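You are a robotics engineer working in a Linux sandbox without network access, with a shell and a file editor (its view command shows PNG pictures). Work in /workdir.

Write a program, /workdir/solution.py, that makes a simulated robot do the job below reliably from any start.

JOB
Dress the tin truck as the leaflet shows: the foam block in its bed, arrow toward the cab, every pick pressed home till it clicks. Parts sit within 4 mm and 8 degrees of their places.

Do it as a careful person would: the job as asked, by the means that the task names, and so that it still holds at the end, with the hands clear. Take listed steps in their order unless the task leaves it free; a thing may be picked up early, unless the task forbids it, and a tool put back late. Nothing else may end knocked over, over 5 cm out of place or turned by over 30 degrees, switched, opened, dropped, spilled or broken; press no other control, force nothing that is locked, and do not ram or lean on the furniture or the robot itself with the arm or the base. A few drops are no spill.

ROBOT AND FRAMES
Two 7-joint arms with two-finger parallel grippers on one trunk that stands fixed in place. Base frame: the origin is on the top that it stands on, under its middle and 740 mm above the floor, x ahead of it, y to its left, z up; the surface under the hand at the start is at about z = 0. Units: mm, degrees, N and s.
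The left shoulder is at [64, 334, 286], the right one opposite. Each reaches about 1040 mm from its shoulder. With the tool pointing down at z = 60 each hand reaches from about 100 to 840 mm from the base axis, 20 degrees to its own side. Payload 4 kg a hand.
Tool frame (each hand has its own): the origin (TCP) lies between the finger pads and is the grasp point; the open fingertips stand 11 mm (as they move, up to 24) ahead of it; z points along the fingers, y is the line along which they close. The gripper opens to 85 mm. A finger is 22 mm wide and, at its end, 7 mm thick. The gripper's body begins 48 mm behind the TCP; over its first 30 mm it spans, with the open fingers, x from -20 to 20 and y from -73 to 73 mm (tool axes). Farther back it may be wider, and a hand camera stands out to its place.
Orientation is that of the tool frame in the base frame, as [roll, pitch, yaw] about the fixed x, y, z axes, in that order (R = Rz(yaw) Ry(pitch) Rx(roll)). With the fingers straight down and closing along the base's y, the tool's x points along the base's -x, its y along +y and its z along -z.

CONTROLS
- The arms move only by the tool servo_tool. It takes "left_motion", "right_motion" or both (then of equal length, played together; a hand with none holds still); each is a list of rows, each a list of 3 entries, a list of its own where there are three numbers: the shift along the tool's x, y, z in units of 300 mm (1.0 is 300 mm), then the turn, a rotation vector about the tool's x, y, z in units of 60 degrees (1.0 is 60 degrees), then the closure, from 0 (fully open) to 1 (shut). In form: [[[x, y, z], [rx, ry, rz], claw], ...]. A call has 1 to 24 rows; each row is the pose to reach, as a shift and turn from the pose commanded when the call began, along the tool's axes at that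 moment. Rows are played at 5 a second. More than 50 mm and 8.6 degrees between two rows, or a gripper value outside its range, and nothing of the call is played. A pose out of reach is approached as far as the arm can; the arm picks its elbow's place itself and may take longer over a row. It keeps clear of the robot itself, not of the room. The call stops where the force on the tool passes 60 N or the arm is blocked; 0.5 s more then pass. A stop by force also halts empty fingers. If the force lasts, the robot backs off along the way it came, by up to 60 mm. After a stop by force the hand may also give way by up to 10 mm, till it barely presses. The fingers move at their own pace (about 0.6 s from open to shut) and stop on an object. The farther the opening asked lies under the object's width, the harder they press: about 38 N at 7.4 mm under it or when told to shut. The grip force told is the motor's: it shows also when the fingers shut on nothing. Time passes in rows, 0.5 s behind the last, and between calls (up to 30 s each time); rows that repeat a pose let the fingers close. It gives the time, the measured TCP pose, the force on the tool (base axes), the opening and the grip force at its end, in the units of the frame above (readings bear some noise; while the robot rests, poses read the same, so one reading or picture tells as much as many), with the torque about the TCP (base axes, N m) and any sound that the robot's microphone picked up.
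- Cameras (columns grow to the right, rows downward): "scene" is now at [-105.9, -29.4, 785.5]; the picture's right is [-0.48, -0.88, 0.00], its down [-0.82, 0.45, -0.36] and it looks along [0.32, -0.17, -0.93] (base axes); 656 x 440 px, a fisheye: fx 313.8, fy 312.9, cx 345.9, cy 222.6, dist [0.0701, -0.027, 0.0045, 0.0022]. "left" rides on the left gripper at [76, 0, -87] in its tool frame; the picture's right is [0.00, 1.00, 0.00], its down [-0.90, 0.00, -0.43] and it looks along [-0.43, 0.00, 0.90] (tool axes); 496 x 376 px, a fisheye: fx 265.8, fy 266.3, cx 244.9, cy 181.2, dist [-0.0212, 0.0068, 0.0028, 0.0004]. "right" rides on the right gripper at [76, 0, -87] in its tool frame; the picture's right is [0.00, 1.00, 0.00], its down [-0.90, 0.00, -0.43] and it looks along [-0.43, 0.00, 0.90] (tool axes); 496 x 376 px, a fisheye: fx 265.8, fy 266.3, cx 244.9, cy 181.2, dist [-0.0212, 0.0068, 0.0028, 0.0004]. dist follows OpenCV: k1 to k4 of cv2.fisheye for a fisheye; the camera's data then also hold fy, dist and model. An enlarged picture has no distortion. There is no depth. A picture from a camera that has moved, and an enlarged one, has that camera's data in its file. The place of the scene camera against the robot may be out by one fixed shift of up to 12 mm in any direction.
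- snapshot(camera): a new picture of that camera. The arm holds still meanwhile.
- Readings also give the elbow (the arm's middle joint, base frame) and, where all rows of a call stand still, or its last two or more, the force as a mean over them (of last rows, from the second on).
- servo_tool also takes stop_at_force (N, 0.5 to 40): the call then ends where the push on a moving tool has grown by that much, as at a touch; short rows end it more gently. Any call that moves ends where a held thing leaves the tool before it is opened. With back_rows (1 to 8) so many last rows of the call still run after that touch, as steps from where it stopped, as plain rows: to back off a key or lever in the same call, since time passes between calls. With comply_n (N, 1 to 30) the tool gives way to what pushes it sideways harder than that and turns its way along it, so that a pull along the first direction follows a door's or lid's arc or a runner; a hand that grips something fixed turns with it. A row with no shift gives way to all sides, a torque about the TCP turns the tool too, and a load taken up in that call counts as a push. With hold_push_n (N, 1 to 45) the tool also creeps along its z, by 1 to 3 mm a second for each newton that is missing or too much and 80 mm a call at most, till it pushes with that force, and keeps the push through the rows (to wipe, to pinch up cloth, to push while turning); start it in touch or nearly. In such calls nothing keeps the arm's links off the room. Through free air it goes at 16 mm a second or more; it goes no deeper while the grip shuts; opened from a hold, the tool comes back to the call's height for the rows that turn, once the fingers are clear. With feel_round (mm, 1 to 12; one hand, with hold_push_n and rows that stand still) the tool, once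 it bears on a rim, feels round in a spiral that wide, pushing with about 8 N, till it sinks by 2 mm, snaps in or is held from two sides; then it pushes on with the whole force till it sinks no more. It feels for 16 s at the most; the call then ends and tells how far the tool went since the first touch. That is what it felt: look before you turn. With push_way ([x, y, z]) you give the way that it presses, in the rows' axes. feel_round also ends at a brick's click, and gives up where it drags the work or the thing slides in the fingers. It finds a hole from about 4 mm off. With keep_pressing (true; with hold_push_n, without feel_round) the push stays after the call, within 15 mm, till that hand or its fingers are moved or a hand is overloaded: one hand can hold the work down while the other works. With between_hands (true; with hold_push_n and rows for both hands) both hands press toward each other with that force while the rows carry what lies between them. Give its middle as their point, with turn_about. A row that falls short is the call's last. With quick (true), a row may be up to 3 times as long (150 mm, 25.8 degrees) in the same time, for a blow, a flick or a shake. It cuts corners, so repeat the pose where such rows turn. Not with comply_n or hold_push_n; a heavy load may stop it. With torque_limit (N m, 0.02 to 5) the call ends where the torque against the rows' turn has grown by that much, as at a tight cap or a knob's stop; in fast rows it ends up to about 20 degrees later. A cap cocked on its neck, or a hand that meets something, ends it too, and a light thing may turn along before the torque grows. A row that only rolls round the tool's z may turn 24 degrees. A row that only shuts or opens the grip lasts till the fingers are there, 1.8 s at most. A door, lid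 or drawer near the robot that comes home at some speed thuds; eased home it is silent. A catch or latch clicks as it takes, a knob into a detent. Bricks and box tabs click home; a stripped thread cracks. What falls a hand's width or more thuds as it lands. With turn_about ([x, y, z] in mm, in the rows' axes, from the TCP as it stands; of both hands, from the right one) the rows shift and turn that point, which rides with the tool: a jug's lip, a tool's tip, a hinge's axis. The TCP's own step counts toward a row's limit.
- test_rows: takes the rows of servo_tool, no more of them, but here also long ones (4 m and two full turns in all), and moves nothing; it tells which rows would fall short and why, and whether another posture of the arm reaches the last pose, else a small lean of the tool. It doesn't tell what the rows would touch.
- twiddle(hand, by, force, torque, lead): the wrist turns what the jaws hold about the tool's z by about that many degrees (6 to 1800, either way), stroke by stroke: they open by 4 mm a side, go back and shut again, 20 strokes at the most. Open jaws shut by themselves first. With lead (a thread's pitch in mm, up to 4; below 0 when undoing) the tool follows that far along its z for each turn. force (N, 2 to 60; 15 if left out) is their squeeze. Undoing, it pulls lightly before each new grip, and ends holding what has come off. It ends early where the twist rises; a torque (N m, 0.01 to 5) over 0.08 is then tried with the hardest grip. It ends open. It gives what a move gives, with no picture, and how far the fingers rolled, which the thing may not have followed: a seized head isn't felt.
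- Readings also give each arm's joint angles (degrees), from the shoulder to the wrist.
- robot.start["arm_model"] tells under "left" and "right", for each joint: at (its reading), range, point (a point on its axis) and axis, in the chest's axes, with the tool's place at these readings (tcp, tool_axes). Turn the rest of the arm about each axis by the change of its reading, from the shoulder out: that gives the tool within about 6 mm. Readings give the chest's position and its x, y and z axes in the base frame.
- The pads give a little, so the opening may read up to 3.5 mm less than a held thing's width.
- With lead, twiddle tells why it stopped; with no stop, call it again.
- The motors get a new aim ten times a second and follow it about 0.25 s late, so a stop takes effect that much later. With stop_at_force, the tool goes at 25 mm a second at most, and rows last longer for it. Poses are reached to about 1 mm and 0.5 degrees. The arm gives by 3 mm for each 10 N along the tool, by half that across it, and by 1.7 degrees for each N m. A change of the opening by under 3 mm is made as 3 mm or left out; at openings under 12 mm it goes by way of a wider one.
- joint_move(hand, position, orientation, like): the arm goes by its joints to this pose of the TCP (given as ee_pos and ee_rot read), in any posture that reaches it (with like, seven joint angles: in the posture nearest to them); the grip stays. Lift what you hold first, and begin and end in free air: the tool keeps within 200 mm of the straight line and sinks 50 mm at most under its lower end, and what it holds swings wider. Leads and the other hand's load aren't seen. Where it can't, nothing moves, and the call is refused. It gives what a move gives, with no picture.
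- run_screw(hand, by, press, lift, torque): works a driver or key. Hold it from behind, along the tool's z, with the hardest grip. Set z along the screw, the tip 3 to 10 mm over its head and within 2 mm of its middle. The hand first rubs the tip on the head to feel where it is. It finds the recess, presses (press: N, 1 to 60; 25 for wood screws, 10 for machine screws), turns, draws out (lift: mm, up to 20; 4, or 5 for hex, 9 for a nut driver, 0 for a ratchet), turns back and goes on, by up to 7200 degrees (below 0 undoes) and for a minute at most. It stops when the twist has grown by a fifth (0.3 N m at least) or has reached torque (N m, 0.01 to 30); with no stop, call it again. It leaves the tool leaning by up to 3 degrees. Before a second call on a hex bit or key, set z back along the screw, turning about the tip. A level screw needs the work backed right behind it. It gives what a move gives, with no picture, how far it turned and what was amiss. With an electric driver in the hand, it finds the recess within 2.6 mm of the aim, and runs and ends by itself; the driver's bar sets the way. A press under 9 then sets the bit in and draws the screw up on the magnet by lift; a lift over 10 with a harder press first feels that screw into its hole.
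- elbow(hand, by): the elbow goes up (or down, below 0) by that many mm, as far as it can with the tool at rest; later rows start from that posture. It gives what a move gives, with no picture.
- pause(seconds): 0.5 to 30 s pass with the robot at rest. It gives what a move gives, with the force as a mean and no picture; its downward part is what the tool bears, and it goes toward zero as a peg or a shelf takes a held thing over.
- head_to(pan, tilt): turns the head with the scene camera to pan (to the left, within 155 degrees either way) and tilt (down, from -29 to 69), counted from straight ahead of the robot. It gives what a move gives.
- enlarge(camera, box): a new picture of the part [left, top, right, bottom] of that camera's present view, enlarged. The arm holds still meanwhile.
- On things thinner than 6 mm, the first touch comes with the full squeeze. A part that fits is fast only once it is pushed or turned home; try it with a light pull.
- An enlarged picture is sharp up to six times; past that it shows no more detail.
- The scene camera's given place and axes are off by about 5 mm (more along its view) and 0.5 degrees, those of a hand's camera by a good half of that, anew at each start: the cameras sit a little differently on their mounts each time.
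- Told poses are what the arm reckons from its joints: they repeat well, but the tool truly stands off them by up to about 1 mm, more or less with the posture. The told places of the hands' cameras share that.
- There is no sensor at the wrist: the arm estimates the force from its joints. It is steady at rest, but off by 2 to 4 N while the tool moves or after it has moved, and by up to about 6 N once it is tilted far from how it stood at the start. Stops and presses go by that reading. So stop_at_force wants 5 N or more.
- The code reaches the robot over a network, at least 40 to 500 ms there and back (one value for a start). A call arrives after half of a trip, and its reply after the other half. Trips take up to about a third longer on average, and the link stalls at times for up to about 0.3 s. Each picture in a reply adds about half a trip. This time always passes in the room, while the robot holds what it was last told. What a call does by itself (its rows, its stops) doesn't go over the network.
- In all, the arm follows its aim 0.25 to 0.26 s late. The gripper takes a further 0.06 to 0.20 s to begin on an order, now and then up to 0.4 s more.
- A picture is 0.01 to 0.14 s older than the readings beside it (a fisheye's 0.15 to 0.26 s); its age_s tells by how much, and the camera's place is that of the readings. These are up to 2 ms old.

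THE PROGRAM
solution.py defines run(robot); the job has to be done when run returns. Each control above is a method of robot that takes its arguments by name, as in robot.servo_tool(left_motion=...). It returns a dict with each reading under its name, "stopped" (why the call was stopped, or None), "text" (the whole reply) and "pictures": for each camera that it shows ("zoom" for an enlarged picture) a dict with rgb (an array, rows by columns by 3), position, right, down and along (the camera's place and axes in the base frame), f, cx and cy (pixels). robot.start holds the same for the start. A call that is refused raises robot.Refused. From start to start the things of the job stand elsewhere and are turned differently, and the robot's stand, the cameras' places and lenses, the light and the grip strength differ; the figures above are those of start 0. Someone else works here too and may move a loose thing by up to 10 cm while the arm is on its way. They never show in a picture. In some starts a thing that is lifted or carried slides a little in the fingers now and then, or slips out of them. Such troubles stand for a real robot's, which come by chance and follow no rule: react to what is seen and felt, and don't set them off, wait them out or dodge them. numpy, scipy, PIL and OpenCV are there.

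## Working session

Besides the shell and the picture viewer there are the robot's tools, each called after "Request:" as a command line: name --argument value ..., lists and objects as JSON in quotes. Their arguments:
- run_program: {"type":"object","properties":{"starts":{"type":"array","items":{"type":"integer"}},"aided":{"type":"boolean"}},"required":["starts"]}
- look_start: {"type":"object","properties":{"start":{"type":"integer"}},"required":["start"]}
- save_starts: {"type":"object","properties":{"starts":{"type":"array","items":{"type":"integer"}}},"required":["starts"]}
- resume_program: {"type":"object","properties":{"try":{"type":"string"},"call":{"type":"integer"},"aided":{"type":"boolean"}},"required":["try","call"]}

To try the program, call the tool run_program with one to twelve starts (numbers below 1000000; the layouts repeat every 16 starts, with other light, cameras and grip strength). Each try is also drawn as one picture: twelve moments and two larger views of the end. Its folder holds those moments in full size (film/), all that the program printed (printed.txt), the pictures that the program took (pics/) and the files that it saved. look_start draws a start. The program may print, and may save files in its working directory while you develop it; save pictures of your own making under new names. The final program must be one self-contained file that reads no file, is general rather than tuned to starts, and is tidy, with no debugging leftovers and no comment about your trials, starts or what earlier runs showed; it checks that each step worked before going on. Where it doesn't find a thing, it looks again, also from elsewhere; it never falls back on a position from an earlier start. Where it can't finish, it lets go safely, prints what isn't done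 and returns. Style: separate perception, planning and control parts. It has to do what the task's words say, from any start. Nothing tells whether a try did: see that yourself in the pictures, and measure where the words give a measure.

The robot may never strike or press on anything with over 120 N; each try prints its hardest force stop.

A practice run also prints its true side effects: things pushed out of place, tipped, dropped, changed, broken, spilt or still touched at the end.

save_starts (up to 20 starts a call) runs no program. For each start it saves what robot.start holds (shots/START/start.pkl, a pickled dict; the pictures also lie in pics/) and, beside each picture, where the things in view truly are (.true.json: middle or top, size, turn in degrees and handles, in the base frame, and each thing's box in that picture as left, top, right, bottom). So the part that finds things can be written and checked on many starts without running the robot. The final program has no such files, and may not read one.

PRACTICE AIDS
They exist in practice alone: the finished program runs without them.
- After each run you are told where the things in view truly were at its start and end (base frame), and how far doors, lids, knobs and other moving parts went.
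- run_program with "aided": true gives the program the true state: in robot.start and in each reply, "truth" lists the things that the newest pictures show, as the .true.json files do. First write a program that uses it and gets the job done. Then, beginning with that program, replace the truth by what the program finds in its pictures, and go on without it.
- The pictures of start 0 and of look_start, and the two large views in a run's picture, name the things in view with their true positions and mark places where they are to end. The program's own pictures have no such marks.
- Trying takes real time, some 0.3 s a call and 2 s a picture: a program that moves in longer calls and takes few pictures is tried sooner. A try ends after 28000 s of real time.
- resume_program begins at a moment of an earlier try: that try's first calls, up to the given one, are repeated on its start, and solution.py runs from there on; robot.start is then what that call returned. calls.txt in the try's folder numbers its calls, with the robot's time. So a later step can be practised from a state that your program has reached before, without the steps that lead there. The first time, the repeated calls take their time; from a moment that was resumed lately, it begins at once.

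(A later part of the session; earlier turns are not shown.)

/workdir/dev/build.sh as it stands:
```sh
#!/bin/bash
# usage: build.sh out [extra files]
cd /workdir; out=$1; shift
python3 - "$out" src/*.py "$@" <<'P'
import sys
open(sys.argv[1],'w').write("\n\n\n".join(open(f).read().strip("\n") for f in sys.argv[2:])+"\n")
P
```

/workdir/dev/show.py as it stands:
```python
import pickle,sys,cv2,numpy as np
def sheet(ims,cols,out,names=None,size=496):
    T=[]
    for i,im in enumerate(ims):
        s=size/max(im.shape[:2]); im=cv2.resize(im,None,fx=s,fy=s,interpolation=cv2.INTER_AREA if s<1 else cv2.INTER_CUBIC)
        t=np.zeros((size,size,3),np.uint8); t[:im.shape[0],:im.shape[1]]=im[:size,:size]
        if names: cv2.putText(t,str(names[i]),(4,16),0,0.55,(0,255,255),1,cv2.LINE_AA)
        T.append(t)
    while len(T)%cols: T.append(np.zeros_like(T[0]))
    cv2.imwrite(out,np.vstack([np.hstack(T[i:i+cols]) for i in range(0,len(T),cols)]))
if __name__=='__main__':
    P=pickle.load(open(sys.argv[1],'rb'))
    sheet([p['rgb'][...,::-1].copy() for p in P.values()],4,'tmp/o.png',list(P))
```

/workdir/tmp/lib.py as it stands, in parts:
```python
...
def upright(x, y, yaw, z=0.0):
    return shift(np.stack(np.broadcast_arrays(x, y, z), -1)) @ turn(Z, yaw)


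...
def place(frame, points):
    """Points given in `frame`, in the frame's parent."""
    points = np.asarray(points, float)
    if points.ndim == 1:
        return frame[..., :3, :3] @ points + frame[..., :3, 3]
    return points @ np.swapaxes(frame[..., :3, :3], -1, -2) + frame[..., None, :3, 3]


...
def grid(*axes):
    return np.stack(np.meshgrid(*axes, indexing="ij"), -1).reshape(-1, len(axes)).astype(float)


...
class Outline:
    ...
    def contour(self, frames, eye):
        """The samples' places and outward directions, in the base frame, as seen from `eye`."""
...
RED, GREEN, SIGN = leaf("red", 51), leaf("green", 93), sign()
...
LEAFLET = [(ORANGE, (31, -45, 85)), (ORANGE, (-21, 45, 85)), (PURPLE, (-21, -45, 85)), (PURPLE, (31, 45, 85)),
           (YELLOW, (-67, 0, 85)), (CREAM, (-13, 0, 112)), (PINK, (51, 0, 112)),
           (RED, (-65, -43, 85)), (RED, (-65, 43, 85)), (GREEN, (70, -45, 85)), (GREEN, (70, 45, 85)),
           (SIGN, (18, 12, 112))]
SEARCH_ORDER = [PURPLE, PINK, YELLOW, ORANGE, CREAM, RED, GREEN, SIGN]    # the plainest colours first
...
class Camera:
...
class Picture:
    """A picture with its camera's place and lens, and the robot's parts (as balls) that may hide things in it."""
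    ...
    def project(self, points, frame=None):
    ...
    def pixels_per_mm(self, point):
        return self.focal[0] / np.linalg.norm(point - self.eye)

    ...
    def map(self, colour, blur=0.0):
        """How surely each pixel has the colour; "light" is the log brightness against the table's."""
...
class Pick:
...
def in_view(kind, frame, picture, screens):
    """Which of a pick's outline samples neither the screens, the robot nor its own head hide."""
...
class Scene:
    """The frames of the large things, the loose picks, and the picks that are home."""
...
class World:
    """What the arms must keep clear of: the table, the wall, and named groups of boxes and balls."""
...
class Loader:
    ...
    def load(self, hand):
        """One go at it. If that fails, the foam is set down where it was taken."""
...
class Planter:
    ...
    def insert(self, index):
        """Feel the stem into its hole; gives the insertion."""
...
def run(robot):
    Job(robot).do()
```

```bash
cd /workdir && export OMP_NUM_THREADS=1 OPENBLAS_NUM_THREADS=1; ls runs/014_start46/pics | head -8; cat > dev/tr.py <<'E'
import sys,pickle,glob,json,os,numpy as np,cv2,subprocess
sys.path[:0]=['/workdir/tmp','/workdir/dev']
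if not os.environ.get('NOBUILD'): subprocess.run(['/workdir/dev/build.sh','/workdir/tmp/lib.py'])
from lib import *
import lib
from show import sheet
np.set_printoptions(precision=1,suppress=True,linewidth=200)
class Run:
    def __init__(s,n,run=None):
        s.dir=sorted(glob.glob(f'/workdir/runs/{run or "*"}_start{n}'))[-1]; D=pickle.load(open(s.dir+'/t.pkl','rb')); s.meta,s.states=D['pics'],D['states']
        s.files=sorted(f for f in glob.glob(s.dir+'/pics/*.png') if not os.path.basename(f).startswith('000'))[-len(s.meta):] if not os.path.exists(s.dir+'/x') else None
        s.files=sorted((f for f in glob.glob(s.dir+'/pics/*.png') if not os.path.basename(f).startswith('000')),key=lambda f:int(os.path.basename(f).split('_')[0]))
    def pic(s,i,final=True):
        m=s.meta[i]; p=Picture.__new__(Picture); p.rgb=cv2.imread(s.files[i])[...,::-1].copy(); p.maps={}
        last=[q for q in s.meta if q['hand']==m['hand']][-1] if final else m
        p.camera=Camera(m['hand'],last['mount'],last['grey']); p.robot_balls=m['balls'].astype(float); p.told,p.focal,p.middle,p.lens=m['told'],m['focal'],m['middle'],m['lens']; p.size=np.array(p.rgb.shape[1::-1]); p.truth=m['truth']; p.tools=m['tools']; return p
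    def state(s,call=None,pic=None,at=None):
        c=[S for S in s.states if (call is None or S['call']<=call) and (pic is None or S['pic']<=pic) and (at is None or S['at']==at)]; return c[-1]
def scene_of(S):
    s=Scene(); s.table,s.frames,s.loaded=S['table'],dict(S['frames']),S['loaded']; s.loose=[Pick(SEARCH_ORDER[k],*r) for k,*r in S['loose']]; s.home={i:LEAFLET[i][0] for i in S['home']}; return s
COL=dict(grey=(90,90,90),tin=(230,230,230),cream=(150,230,255),wood=(40,70,120),orange=(0,140,255),yellow=(0,255,255),red=(0,0,255),pink=(200,150,255),purple=(180,0,180),stem=(0,130,0),foam=(200,255,0))
def paint(p): return (sum(p.map(c)[...,None]*np.array(v) for c,v in COL.items())*(1-p.map('black'))[...,None]).astype('u1')
def bgr(p): return p.rgb[...,::-1].copy()
def dots(im,p,pts,col=(0,255,255),r=1.3):
    for u in p.project(np.reshape(pts,(-1,3))):
        if np.abs(u).max()<3000: cv2.circle(im,tuple((u*16).round().astype(int).tolist()),int(r*16),col,-1,cv2.LINE_AA,4)
    return im
def outline(im,p,kind,frame,W=None,col=(255,255,0)):
    pts=kind.outline.contour(frame,p.eye)[0]; v=in_view(kind,frame,p,W or World()); dots(im,p,pts[v],col); dots(im,p,pts[~v],(255,0,255),1); return im
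def line(im,p,a,b,col=(0,0,255)):
    u=p.project(np.linspace(a,b,12))
    if np.abs(u).max()<5000: cv2.polylines(im,[(u*16).round().astype(np.int32)],False,col,1,cv2.LINE_AA,4)
def boxes(im,p,F,B,col=(0,0,255)):
    for b in B:
        c=grid(b[:2],b[2:4],b[4:])
        for i in range(8):
            for k in (1,2,4):
                if not i&k: line(im,p,place(F,c[i]),place(F,c[i|k]),col)
    return im
def truth(p,name): return [t for t in p.truth if name in t['name']]
E
python3 - <<'E'
import sys; sys.path.insert(0,'/workdir/dev')
from tr import *
ims=[]
for n,idx in ((32,[24]),(46,[24,25,26])):
    R=Run(n); sc=scene_of(R.states[-1]); s=[p for p in sc.loose if p.kind is SIGN][0]
    for i in idx:
        p=R.pic(i); t=truth(p,'sign')[0]; F=upright(*t['centre'][:2],t['yaw'],34)
        u=p.project(s.middle); r=int(90*p.pixels_per_mm(s.middle))
        for im in (outline(bgr(p),p,SIGN,F,col=(0,255,0)),outline(paint(p),p,SIGN,s.frame)):
            ims.append(cv2.getRectSubPix(im,(2*r,2*r),tuple(map(float,u))))
sheet(ims,4,'tmp/o.png',size=400)
E
```

```text
000_left.json
000_left.png
000_right.json
000_right.png
000_scene.json
000_scene.png
004_left.json
004_left.png
```

View /workdir/tmp/o.png

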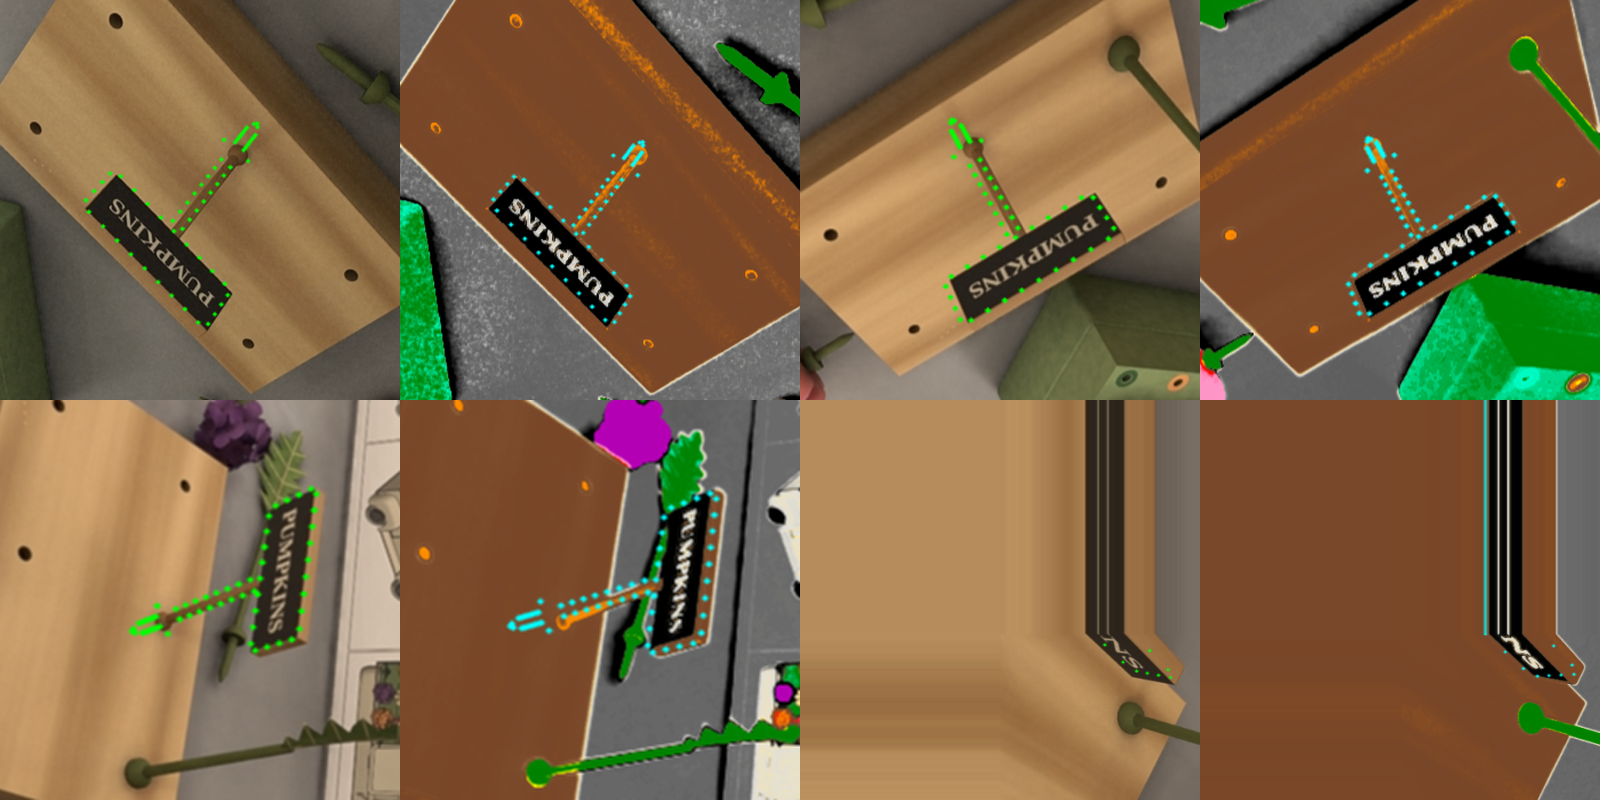

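```bash
cd /workdir && wc -l src/* dev/* && cat src/00_head* src/10_geometry* src/20_robot* src/30_things*
```

```text
    31 src/00_head.py
    93 src/10_geometry.py
    91 src/20_robot.py
   152 src/30_things.py
   157 src/40_picture.py
   244 src/42_large.py
   239 src/44_picks.py
    69 src/46_scene.py
   153 src/50_world.py
    95 src/52_views.py
   259 src/54_grips.py
   134 src/60_control.py
    48 src/62_moves.py
   175 src/70_looking.py
   105 src/72_foam.py
   248 src/74_planting.py
    63 src/80_job.py
   137 dev/base.py
     7 dev/build.sh
    19 dev/d1.py
    21 dev/data.py
    15 dev/e1.py
    22 dev/e2.py
    25 dev/e3.py
    34 dev/e4.py
    35 dev/e5.py
    50 dev/e6.py
    10 dev/e7.py
    21 dev/fake.py
     4 dev/lg.sh
    18 dev/mos.py
    13 dev/show.py
     4 dev/sv.py
    40 dev/tr.py
    88 dev/trace.py
     8 dev/x1.py
  2927 total
"""Dress the tin truck: the foam block goes into the bed, then twelve picks are pressed into it.

Parts: geometry, models of the robot and the things, perception, planning, control, and the job.
"""
import contextlib
import functools
from dataclasses import dataclass, field, replace

import cv2
import numpy as np
from scipy.optimize import least_squares
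from scipy.spatial.distance import cdist
from scipy.spatial.transform import Rotation

cv2.setNumThreads(1)


class Setback(Exception):
    """A step did not work; it may be tried again."""


class NoWay(Setback):
    """The planner found no way."""


class Lost(Setback):
    """A pick is not where it was thought to be."""

    def __init__(self, message, spot):
        super().__init__(message)
        self.spot = spot
# =============================================================================
# Geometry: poses are 4 x 4 matrices (or stacks of them), in mm and degrees
# =============================================================================

X, Y, Z = np.eye(3)


def unit(v):
    v = np.asarray(v, float)
    return v / np.maximum(np.linalg.norm(v, axis=-1, keepdims=True), 1e-12)


def pose(rotation=np.eye(3), position=(0, 0, 0)):
    rotation, position = np.asarray(rotation, float), np.asarray(position, float)
    out = np.zeros(np.broadcast_shapes(rotation.shape[:-2], position.shape[:-1]) + (4, 4))
    out[..., :3, :3], out[..., :3, 3], out[..., 3, 3] = rotation, position, 1
    return out


def shift(position):
    return pose(position=position)


def turn(axis, degrees):
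    vector = unit(axis) * np.asarray(degrees, float)[..., None]
    matrix = Rotation.from_rotvec(vector.reshape(-1, 3), degrees=True).as_matrix()
    return pose(matrix.reshape(vector.shape[:-1] + (3, 3)))


def nudge(step):
    """The small motion given by a shift and a rotation vector."""
    return pose(Rotation.from_rotvec(step[3:6], degrees=True).as_matrix(), step[:3])


def upright(x, y, yaw, z=0.0):
    return shift(np.stack(np.broadcast_arrays(x, y, z), -1)) @ turn(Z, yaw)


def inverse(frame):
    back = np.swapaxes(frame[..., :3, :3], -1, -2)
    return pose(back, -(back @ frame[..., :3, 3:])[..., 0])


def place(frame, points):
    """Points given in `frame`, in the frame's parent."""
    points = np.asarray(points, float)
    if points.ndim == 1:
        return frame[..., :3, :3] @ points + frame[..., :3, 3]
    return points @ np.swapaxes(frame[..., :3, :3], -1, -2) + frame[..., None, :3, 3]


def place_balls(frame, balls):
    centres = place(frame, balls[:, :3])
    return np.concatenate([centres, np.broadcast_to(balls[:, 3:], centres.shape[:-1] + (1,))], -1)


def frame_along(axis, origin, x_hint=X):
    """A frame whose z is `axis` and whose x is as near to `x_hint` as can be."""
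    z = unit(axis)
    y = unit(np.cross(z, np.asarray(x_hint, float) + 1e-6 * np.array([0.3, 0.9, 0.5])))
    return pose(np.stack([np.cross(y, z), y, z], -1), origin)


def yaw_of(frame):
    return np.degrees(np.arctan2(frame[..., 1, 0], frame[..., 0, 0]))


def angle_between(a, b):
    return np.degrees(np.arccos(np.clip(np.sum(unit(a) * unit(b), -1), -1, 1)))


def apart(a, b):
    """Distance and angle between two poses."""
    trace = np.sum(a[..., :3, :3] * b[..., :3, :3], (-1, -2))
    return (np.linalg.norm(a[..., :3, 3] - b[..., :3, 3], axis=-1),
            np.degrees(np.arccos(np.clip((trace - 1) / 2, -1, 1))))


def between(a, b, shares):
    """Poses on the straight way from a to b."""
    step, shares = inverse(a) @ b, np.asarray(shares, float)[:, None]
    vector = Rotation.from_matrix(step[:3, :3]).as_rotvec()
    return a @ pose(Rotation.from_rotvec(shares * vector).as_matrix(), shares * step[:3, 3])


def chain(start, end, radius, count):
    """Balls (x, y, z, radius) along a line."""
    centres = np.linspace(np.asarray(start, float), np.asarray(end, float), count, axis=-2)
    return np.concatenate([centres, np.full(centres.shape[:-1] + (1,), float(radius))], -1)


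def grid(*axes):
    return np.stack(np.meshgrid(*axes, indexing="ij"), -1).reshape(-1, len(axes)).astype(float)
# =============================================================================
# Model of the robot
# =============================================================================

HANDS = ("right", "left")
OTHER = {"left": "right", "right": "left"}
SHOULDER = {"left": np.array([60.0, 330.0, 286.0]), "right": np.array([60.0, -330.0, 286.0])}
JOINT_SIGN = {"left": np.array([-1, 1, 1, 1, 1, 1, 1.0]), "right": np.array([1, 1, -1, 1, -1, 1, -1.0])}
JOINT_LOW = np.array([-150, -126, -175, 14, -170, 12, -170.0])   # the arm is never stretched, the wrist never flipped
JOINT_HIGH = np.array([150, 126, 175, 145, 170, 117, 170.0])
UPPER_ARM, FOREARM, HAND_LENGTH = 420.8, 314.3, 309.5
FLANGE = turn(Z, 180.0)
FULL_GAP = 85.0
CAMERA_MOUNT = pose(np.array([[0, -0.9027, -0.4303], [1, 0, 0], [0, -0.4303, 0.9027]]), (76, 0, -87))
FINGER_ROW = 225                                                 # the fingers hide the picture below this row
FREE_VIEW_TILT = 14.0                                            # to the middle of the part above it
HAND_BULK = np.array([(0, 0, -20, 45), (0, 0, -85, 70), (70, 0, -125, 50), (0, 0, -170, 45.0)])
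DETOUR_SPREAD = np.array([20, 20, 0, 25, 20, 20, 15.0])
WALL_Y = 430.0                                                   # a wall runs close behind the left shoulder
HEAD_MAST = np.vstack([chain((0, 0, 30), (10, 0, 130), 58, 3), chain((-15, 0, 170), (-160, 0, 760), 42, 12),
                       [(-125, 0, 800, 85)]])


def forward(hand, joints):
    """Tool pose, elbow and wrist for joint angles."""
    q = np.moveaxis(np.asarray(joints, float) * JOINT_SIGN[hand], -1, 0)
    elbow = shift(SHOULDER[hand]) @ turn(Z, q[0]) @ turn(Y, q[1]) @ turn(Z, q[2]) @ shift(Z * UPPER_ARM)
    wrist = elbow @ turn(Y, q[3]) @ shift(Z * FOREARM)
    tool = wrist @ turn(Z, q[4]) @ turn(Y, q[5]) @ turn(Z, q[6]) @ shift(Z * HAND_LENGTH) @ FLANGE
    return tool, elbow[..., :3, 3], wrist[..., :3, 3]


def posture(hand, tools):
    """Joint angles, elbow up, that reach the tool poses. Out of reach, the arm comes out stretched."""
    reach = tools[..., :3, 3] - HAND_LENGTH * tools[..., :3, 2] - SHOULDER[hand]
    length = np.linalg.norm(reach, axis=-1)
    bend = np.arccos(np.clip((length ** 2 - UPPER_ARM ** 2 - FOREARM ** 2) / (2 * UPPER_ARM * FOREARM), -1, 1))
    lean = np.arccos(reach[..., 2] / length) - np.arctan2(FOREARM * np.sin(bend), UPPER_ARM + FOREARM * np.cos(bend))
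    heading = np.arctan2(reach[..., 1], reach[..., 0])
    wrist = inverse(turn(Z, np.degrees(heading)) @ turn(Y, np.degrees(lean + bend))) @ tools @ FLANGE
    angles = [heading, lean, np.zeros_like(lean), bend, np.arctan2(wrist[..., 1, 2], wrist[..., 0, 2]),
              np.arccos(np.clip(wrist[..., 2, 2], -1, 1)), np.arctan2(wrist[..., 2, 1], -wrist[..., 2, 0])]
    return np.degrees(np.stack(angles, -1)) * JOINT_SIGN[hand]


def joint_room(joints):
    return np.minimum(joints - JOINT_LOW, JOINT_HIGH - joints).min(-1)


def swivel_of(hand, joints):
    _, elbow, wrist = forward(hand, joints)
    along = unit(wrist - SHOULDER[hand])
    up, arm = unit(Z - along * along[2]), elbow - SHOULDER[hand]
    return np.degrees(np.arctan2(arm @ np.cross(along, up), arm @ up))


def fingertip(gap):
    """How far the fingertips stand ahead of the TCP."""
    return -33.2 + np.sqrt(57.2 ** 2 - (gap / 2 - 5.2) ** 2)


@functools.lru_cache(maxsize=None)
def hand_balls(gap):
    """The gripper with its camera as balls in the tool frame."""
    half, tip = gap / 2, fingertip(gap)
    crank = (0, 55 + 7 * min(1, gap / 45), -63 - 25 * gap / FULL_GAP)
    finger = np.vstack([
        grid([-10.5, 10.5], [half + 0.5, half + 6.5], [tip - 0.5], [0.5]),
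        grid([-7.5, 0, 7.5], [half + 3.5], tip - np.array([3.5, 11, 20, 31]), [3.6]),
        grid([-2.5, 2.5], [half + 6.7], tip - np.array([12, 22, 33]), [6.6]),
        grid([-7, 7], [half + 8], [tip - 45], [8]),
        *(chain((x, half + 24, tip - 50), np.add(crank, (x, 0, 0)), 8.5, 4) for x in (-6, 6)),
        *(chain((x, half + 7, tip - 58), (x, 14, -76), 8, 3) for x in (-12, 12))])
    body = np.vstack([grid([0], [-10, 10], [-62], [16]), grid([0], [-25, 0, 25], [-84], [19]),
                      grid([-20, 20], [-17, 17], [-116], [16]), chain((0, 0, -135), (0, 0, -200), 40, 3),
                      grid([-45], [-9, 9], [-96, -112], [15]), [(80, 0, -101, 20), (52, 0, -118, 10)],
                      grid([62], [-28, 0, 28], [-156], [22])])
    return np.vstack([finger, finger * (1, -1, 1, 1), body])


def arm_balls(hand, joints):
    """Tool pose, and the links from shoulder to gripper as balls."""
    tool, elbow, wrist = forward(hand, joints)
    shoulder = np.broadcast_to(SHOULDER[hand], elbow.shape)
    links = np.concatenate([chain(shoulder, elbow, 54, 7)[..., 1:, :], chain(elbow, wrist, 50, 6)[..., 1:, :],
                            chain(wrist, wrist + 80 * tool[..., :3, 2], 45, 3)[..., 1:, :]], -2)
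    return tool, links


def column_balls(hand):
    return chain(SHOULDER[hand] * (1, 1, 0) + 20 * Z, SHOULDER[hand], 56, 7)
# =============================================================================
# Models of the things. Boxes are rows (x0, x1, y0, y1, z0, z1) in the thing's own frame.
# =============================================================================

class Outline:
    """Samples of a thing's silhouette.

    Each sample is the outermost point of a padded ellipsoid, in a direction across the line of sight that
    is set by an edge `along` and a `bearing` from it; `outward`, if given, tells which side is outside,
    and `face` moves the sample onto the nearer face of a board.
    """

    def __init__(self, *groups):
        samples = [sample for group in groups for sample in group]
        for key in samples[0]:
            setattr(self, key, np.array([sample[key] for sample in samples]))

    def contour(self, frames, eye):
        """The samples' places and outward directions, in the base frame, as seen from `eye`."""
        sight = unit(self.centre - place(inverse(frames), eye)[..., None, :])
        side = unit(np.cross(self.along, sight))
        side *= np.where((side * self.outward).sum(-1, keepdims=True) < 0, -1, 1)
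        bearing = np.radians(self.bearing)[:, None]
        normal = side * np.cos(bearing) + np.cross(sight, side) * np.sin(bearing)
        points = (self.centre + self.radii * unit(self.radii * normal) + self.pad[:, None] * normal
                  - self.face * np.sign(sight))
        return place(frames, points), normal @ np.swapaxes(frames[..., :3, :3], -1, -2)


def sample(part, colour, centre, slack, radii=0 * Z, pad=0.0, along=Z, bearing=0.0, outward=0 * Z, face=0 * Z):
    return dict(part=part, colour=colour, centre=centre, slack=slack, radii=radii, pad=pad, along=along,
                bearing=bearing, outward=outward, face=face)


def stem_samples(colour, heights, radius=2.5):
    return [sample("stem", colour, z * Z, 0.25, pad=radius, bearing=bearing) for z in heights for bearing in (0, 180)]


def foot_samples(colour, length):
    """The pointed stem and the collar's underside."""
    return (stem_samples(colour, np.linspace(7.5 - length, -3, 7))
            + [sample("stem", colour, (2 - length) * Z, 0.6, pad=1.0, bearing=bearing) for bearing in (0, 180, 270)]
            + [sample("stem", colour, 0 * Z, 0.4, radii=(7, 7, 0.7), bearing=bearing) for bearing in (5, 175)])


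def head_samples(colour, height, radii, pad, slack):
    return [sample("head", colour, height * Z, slack, radii, pad, bearing=bearing) for bearing in range(0, 360, 15)]


def polygon_samples(colour, corners, normal, spacing, slack, **shape):
    """The edges of a flat polygon whose corners run anticlockwise about `normal`."""
    corners, samples = np.array(corners, float), []
    for a, b in zip(corners, np.roll(corners, -1, 0)):
        count, along = max(1, round(np.linalg.norm(b - a) / spacing)), unit(b - a)
        samples += [sample("head", colour, a + (b - a) * (k + 0.5) / count, slack, along=along,
                           outward=np.cross(along, normal), **shape) for k in range(count)]
    return samples


def block_outline(colour, box):
    x0, x1, y0, y1, z0, z1 = box
    corners = [(x, y, (z0 + z1) / 2) for x, y in ((x0, y0), (x1, y0), (x1, y1), (x0, y1))]
    return Outline(polygon_samples(colour, corners, Z, 14, 1.0, radii=(z1 - z0) / 2 * Z))


@dataclass(eq=False)
class Kind:
    """A kind of pick. Its frame lies under the collar, z toward the head, x along a blade or board."""
    name: str
    colour: str
    foot: float           # length of the stem under the collar
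    head: float           # height of the head's middle
    top: float
    girth: float          # the head's thickness between the fingers
    span: float           # the head's width
    flat: bool
    outline: Outline
    balls: np.ndarray
    bare: list            # heights at which the bare stem can be pinched
    stem_share: float = 0.5    # how much the stem counts in recognising it

    @property
    def tip(self):
        return -self.foot * Z


def foot_balls(length):
    return np.vstack([chain((2 - length) * Z, -3 * Z, 2.5, 6), [(0, 0, 4, 6.5)]])


def blossom(colour):
    outline = Outline(foot_samples("stem", 28), head_samples(colour, 22.5, (0, 0, 0), 19.0, 2.5))
    balls = np.vstack([foot_balls(28), [(0, 0, 19.5, 22.5)]])
    return Kind(colour + " blossom", colour, 28, 19.5, 42, 45, 45, False, outline, balls, [-16])


def pumpkin(colour, radius, bottom, top):
    middle, half = (bottom + top) / 2, (top - bottom) / 2
    core = radius - half + 3
    outline = Outline(foot_samples("stem", 24), head_samples(colour, middle, (core, core, 3), half - 3, 1.0))
    ring = (turn(Z, np.arange(0, 360, 45.0))[:, :3, 0] * (radius - half) + middle * Z)
    balls = np.vstack([foot_balls(24), np.column_stack([ring, np.full(8, half)]), chain(top * Z, (top + 11) * Z, 3, 3)])
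    return Kind(colour + " pumpkin", colour, 24, middle, top, 2 * radius, 2 * radius, False, outline, balls, [-14])


def leaf(colour, base):
    edge = [(3, 0), (11, 10), (16, 24), (15, 38), (10, 52), (3, 64)]
    corners = [(x, 0, base + z) for x, z in edge] + [(-x, 0, base + z) for x, z in edge[::-1]]
    paint = "stem" if colour == "green" else colour
    outline = Outline(foot_samples("stem", 28), stem_samples("stem", np.arange(13, base - 3, 6), 2.25),
                      polygon_samples(paint, corners, -Y, 6, 3.0))
    blade = [(x * side, 0, base + z, 2.5) for x, z in ((13, 10), (18, 22), (18, 34), (13, 47), (7, 58), (8, 28))
             for side in (-1, 1)]
    balls = np.vstack([foot_balls(28), chain(13 * Z, (base + 63) * Z, 2.5, (base + 50) // 7), blade])
    return Kind(colour + " leaf", paint, 28, base + 30, base + 65, 2, 36, True, outline, balls,
                [-16, *range(base - 18, 21, -12)])


def sign():
    corners = [(-33, 0, 68), (33, 0, 68), (33, 0, 94), (-33, 0, 94)]
    outline = Outline(foot_samples("wood", 24), stem_samples("wood", np.arange(12, 62, 7)),
                      polygon_samples("black", corners, -Y, 7, 0.6, face=2.5 * Y))
    balls = np.vstack([foot_balls(24), chain(12 * Z, 66 * Z, 2.5, 8), grid(range(-30, 31, 12), [0], [71, 81, 91], [3])])
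    return Kind("sign", "black", 24, 81, 94, 5, 36, True, outline, balls, [-14, 24, 36, 48], 0.15)


ORANGE, PURPLE, YELLOW = blossom("orange"), blossom("purple"), blossom("yellow")
CREAM, PINK = pumpkin("cream", 25, 5, 39), pumpkin("pink", 28, 4, 44)
RED, GREEN, SIGN = leaf("red", 51), leaf("green", 93), sign()

# The leaflet's steps: which pick goes into which hole of the foam (x toward the cab, z from its foot).
LEAFLET = [(ORANGE, (31, -45, 85)), (ORANGE, (-21, 45, 85)), (PURPLE, (-21, -45, 85)), (PURPLE, (31, 45, 85)),
           (YELLOW, (-67, 0, 85)), (CREAM, (-13, 0, 112)), (PINK, (51, 0, 112)),
           (RED, (-65, -43, 85)), (RED, (-65, 43, 85)), (GREEN, (70, -45, 85)), (GREEN, (70, 45, 85)),
           (SIGN, (18, 12, 112))]
SEARCH_ORDER = [PURPLE, PINK, YELLOW, ORANGE, CREAM, RED, GREEN, SIGN]    # the plainest colours first
HOLES = np.array([hole for _, hole in LEAFLET], float)
RING_RADIUS = 6.8

FOAM_BOXES = np.array([(-81, 81, -53.5, 53.5, 0, 85), (-39, 81, -19, 19, 85, 112.0)])
LONG_RACK = np.array([(-210, 210, -30, 30, 0, 34.0)])
SQUARE_RACK = np.array([(-100, 100, -62.5, 62.5, 0, 34.0)])
RACKS = {"long rack": (LONG_RACK, grid(np.linspace(-187.5, 187.5, 6), [0], [34])),
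         "square rack": (SQUARE_RACK, grid([-75, 0, 75], [-37.5, 37.5], [34]))}    # boxes and holes
TRUCK_BOXES = np.array([
    (-217.5, -48, -62, 62, 40, 126), (-48, 66, -65, 65, 40, 214), (66, 206, -62, 62, 40, 150),
    (196, 217.5, -85, 85, 34, 60), (-85, 72, -92, 92, 34, 46),
    (-206, -80, -93.5, 93.5, 36, 100), (70, 200, -93.5, 93.5, 36, 105),
    *((x - 26, x + 26, y - 13, y + 13, 0, 40) for x in (-142, 133) for y in (-78, 78))], float)
BED_FLOOR = np.array([-131.0, 0, 46])
BED_RIM = dict(rear=-216.0, front=-55.0, side=60.5, height=124.0)
EASEL_BOXES = np.array([(-200, -12 * step, -212, 212, 0, 27 * (step + 1)) for step in range(10)], float)
```

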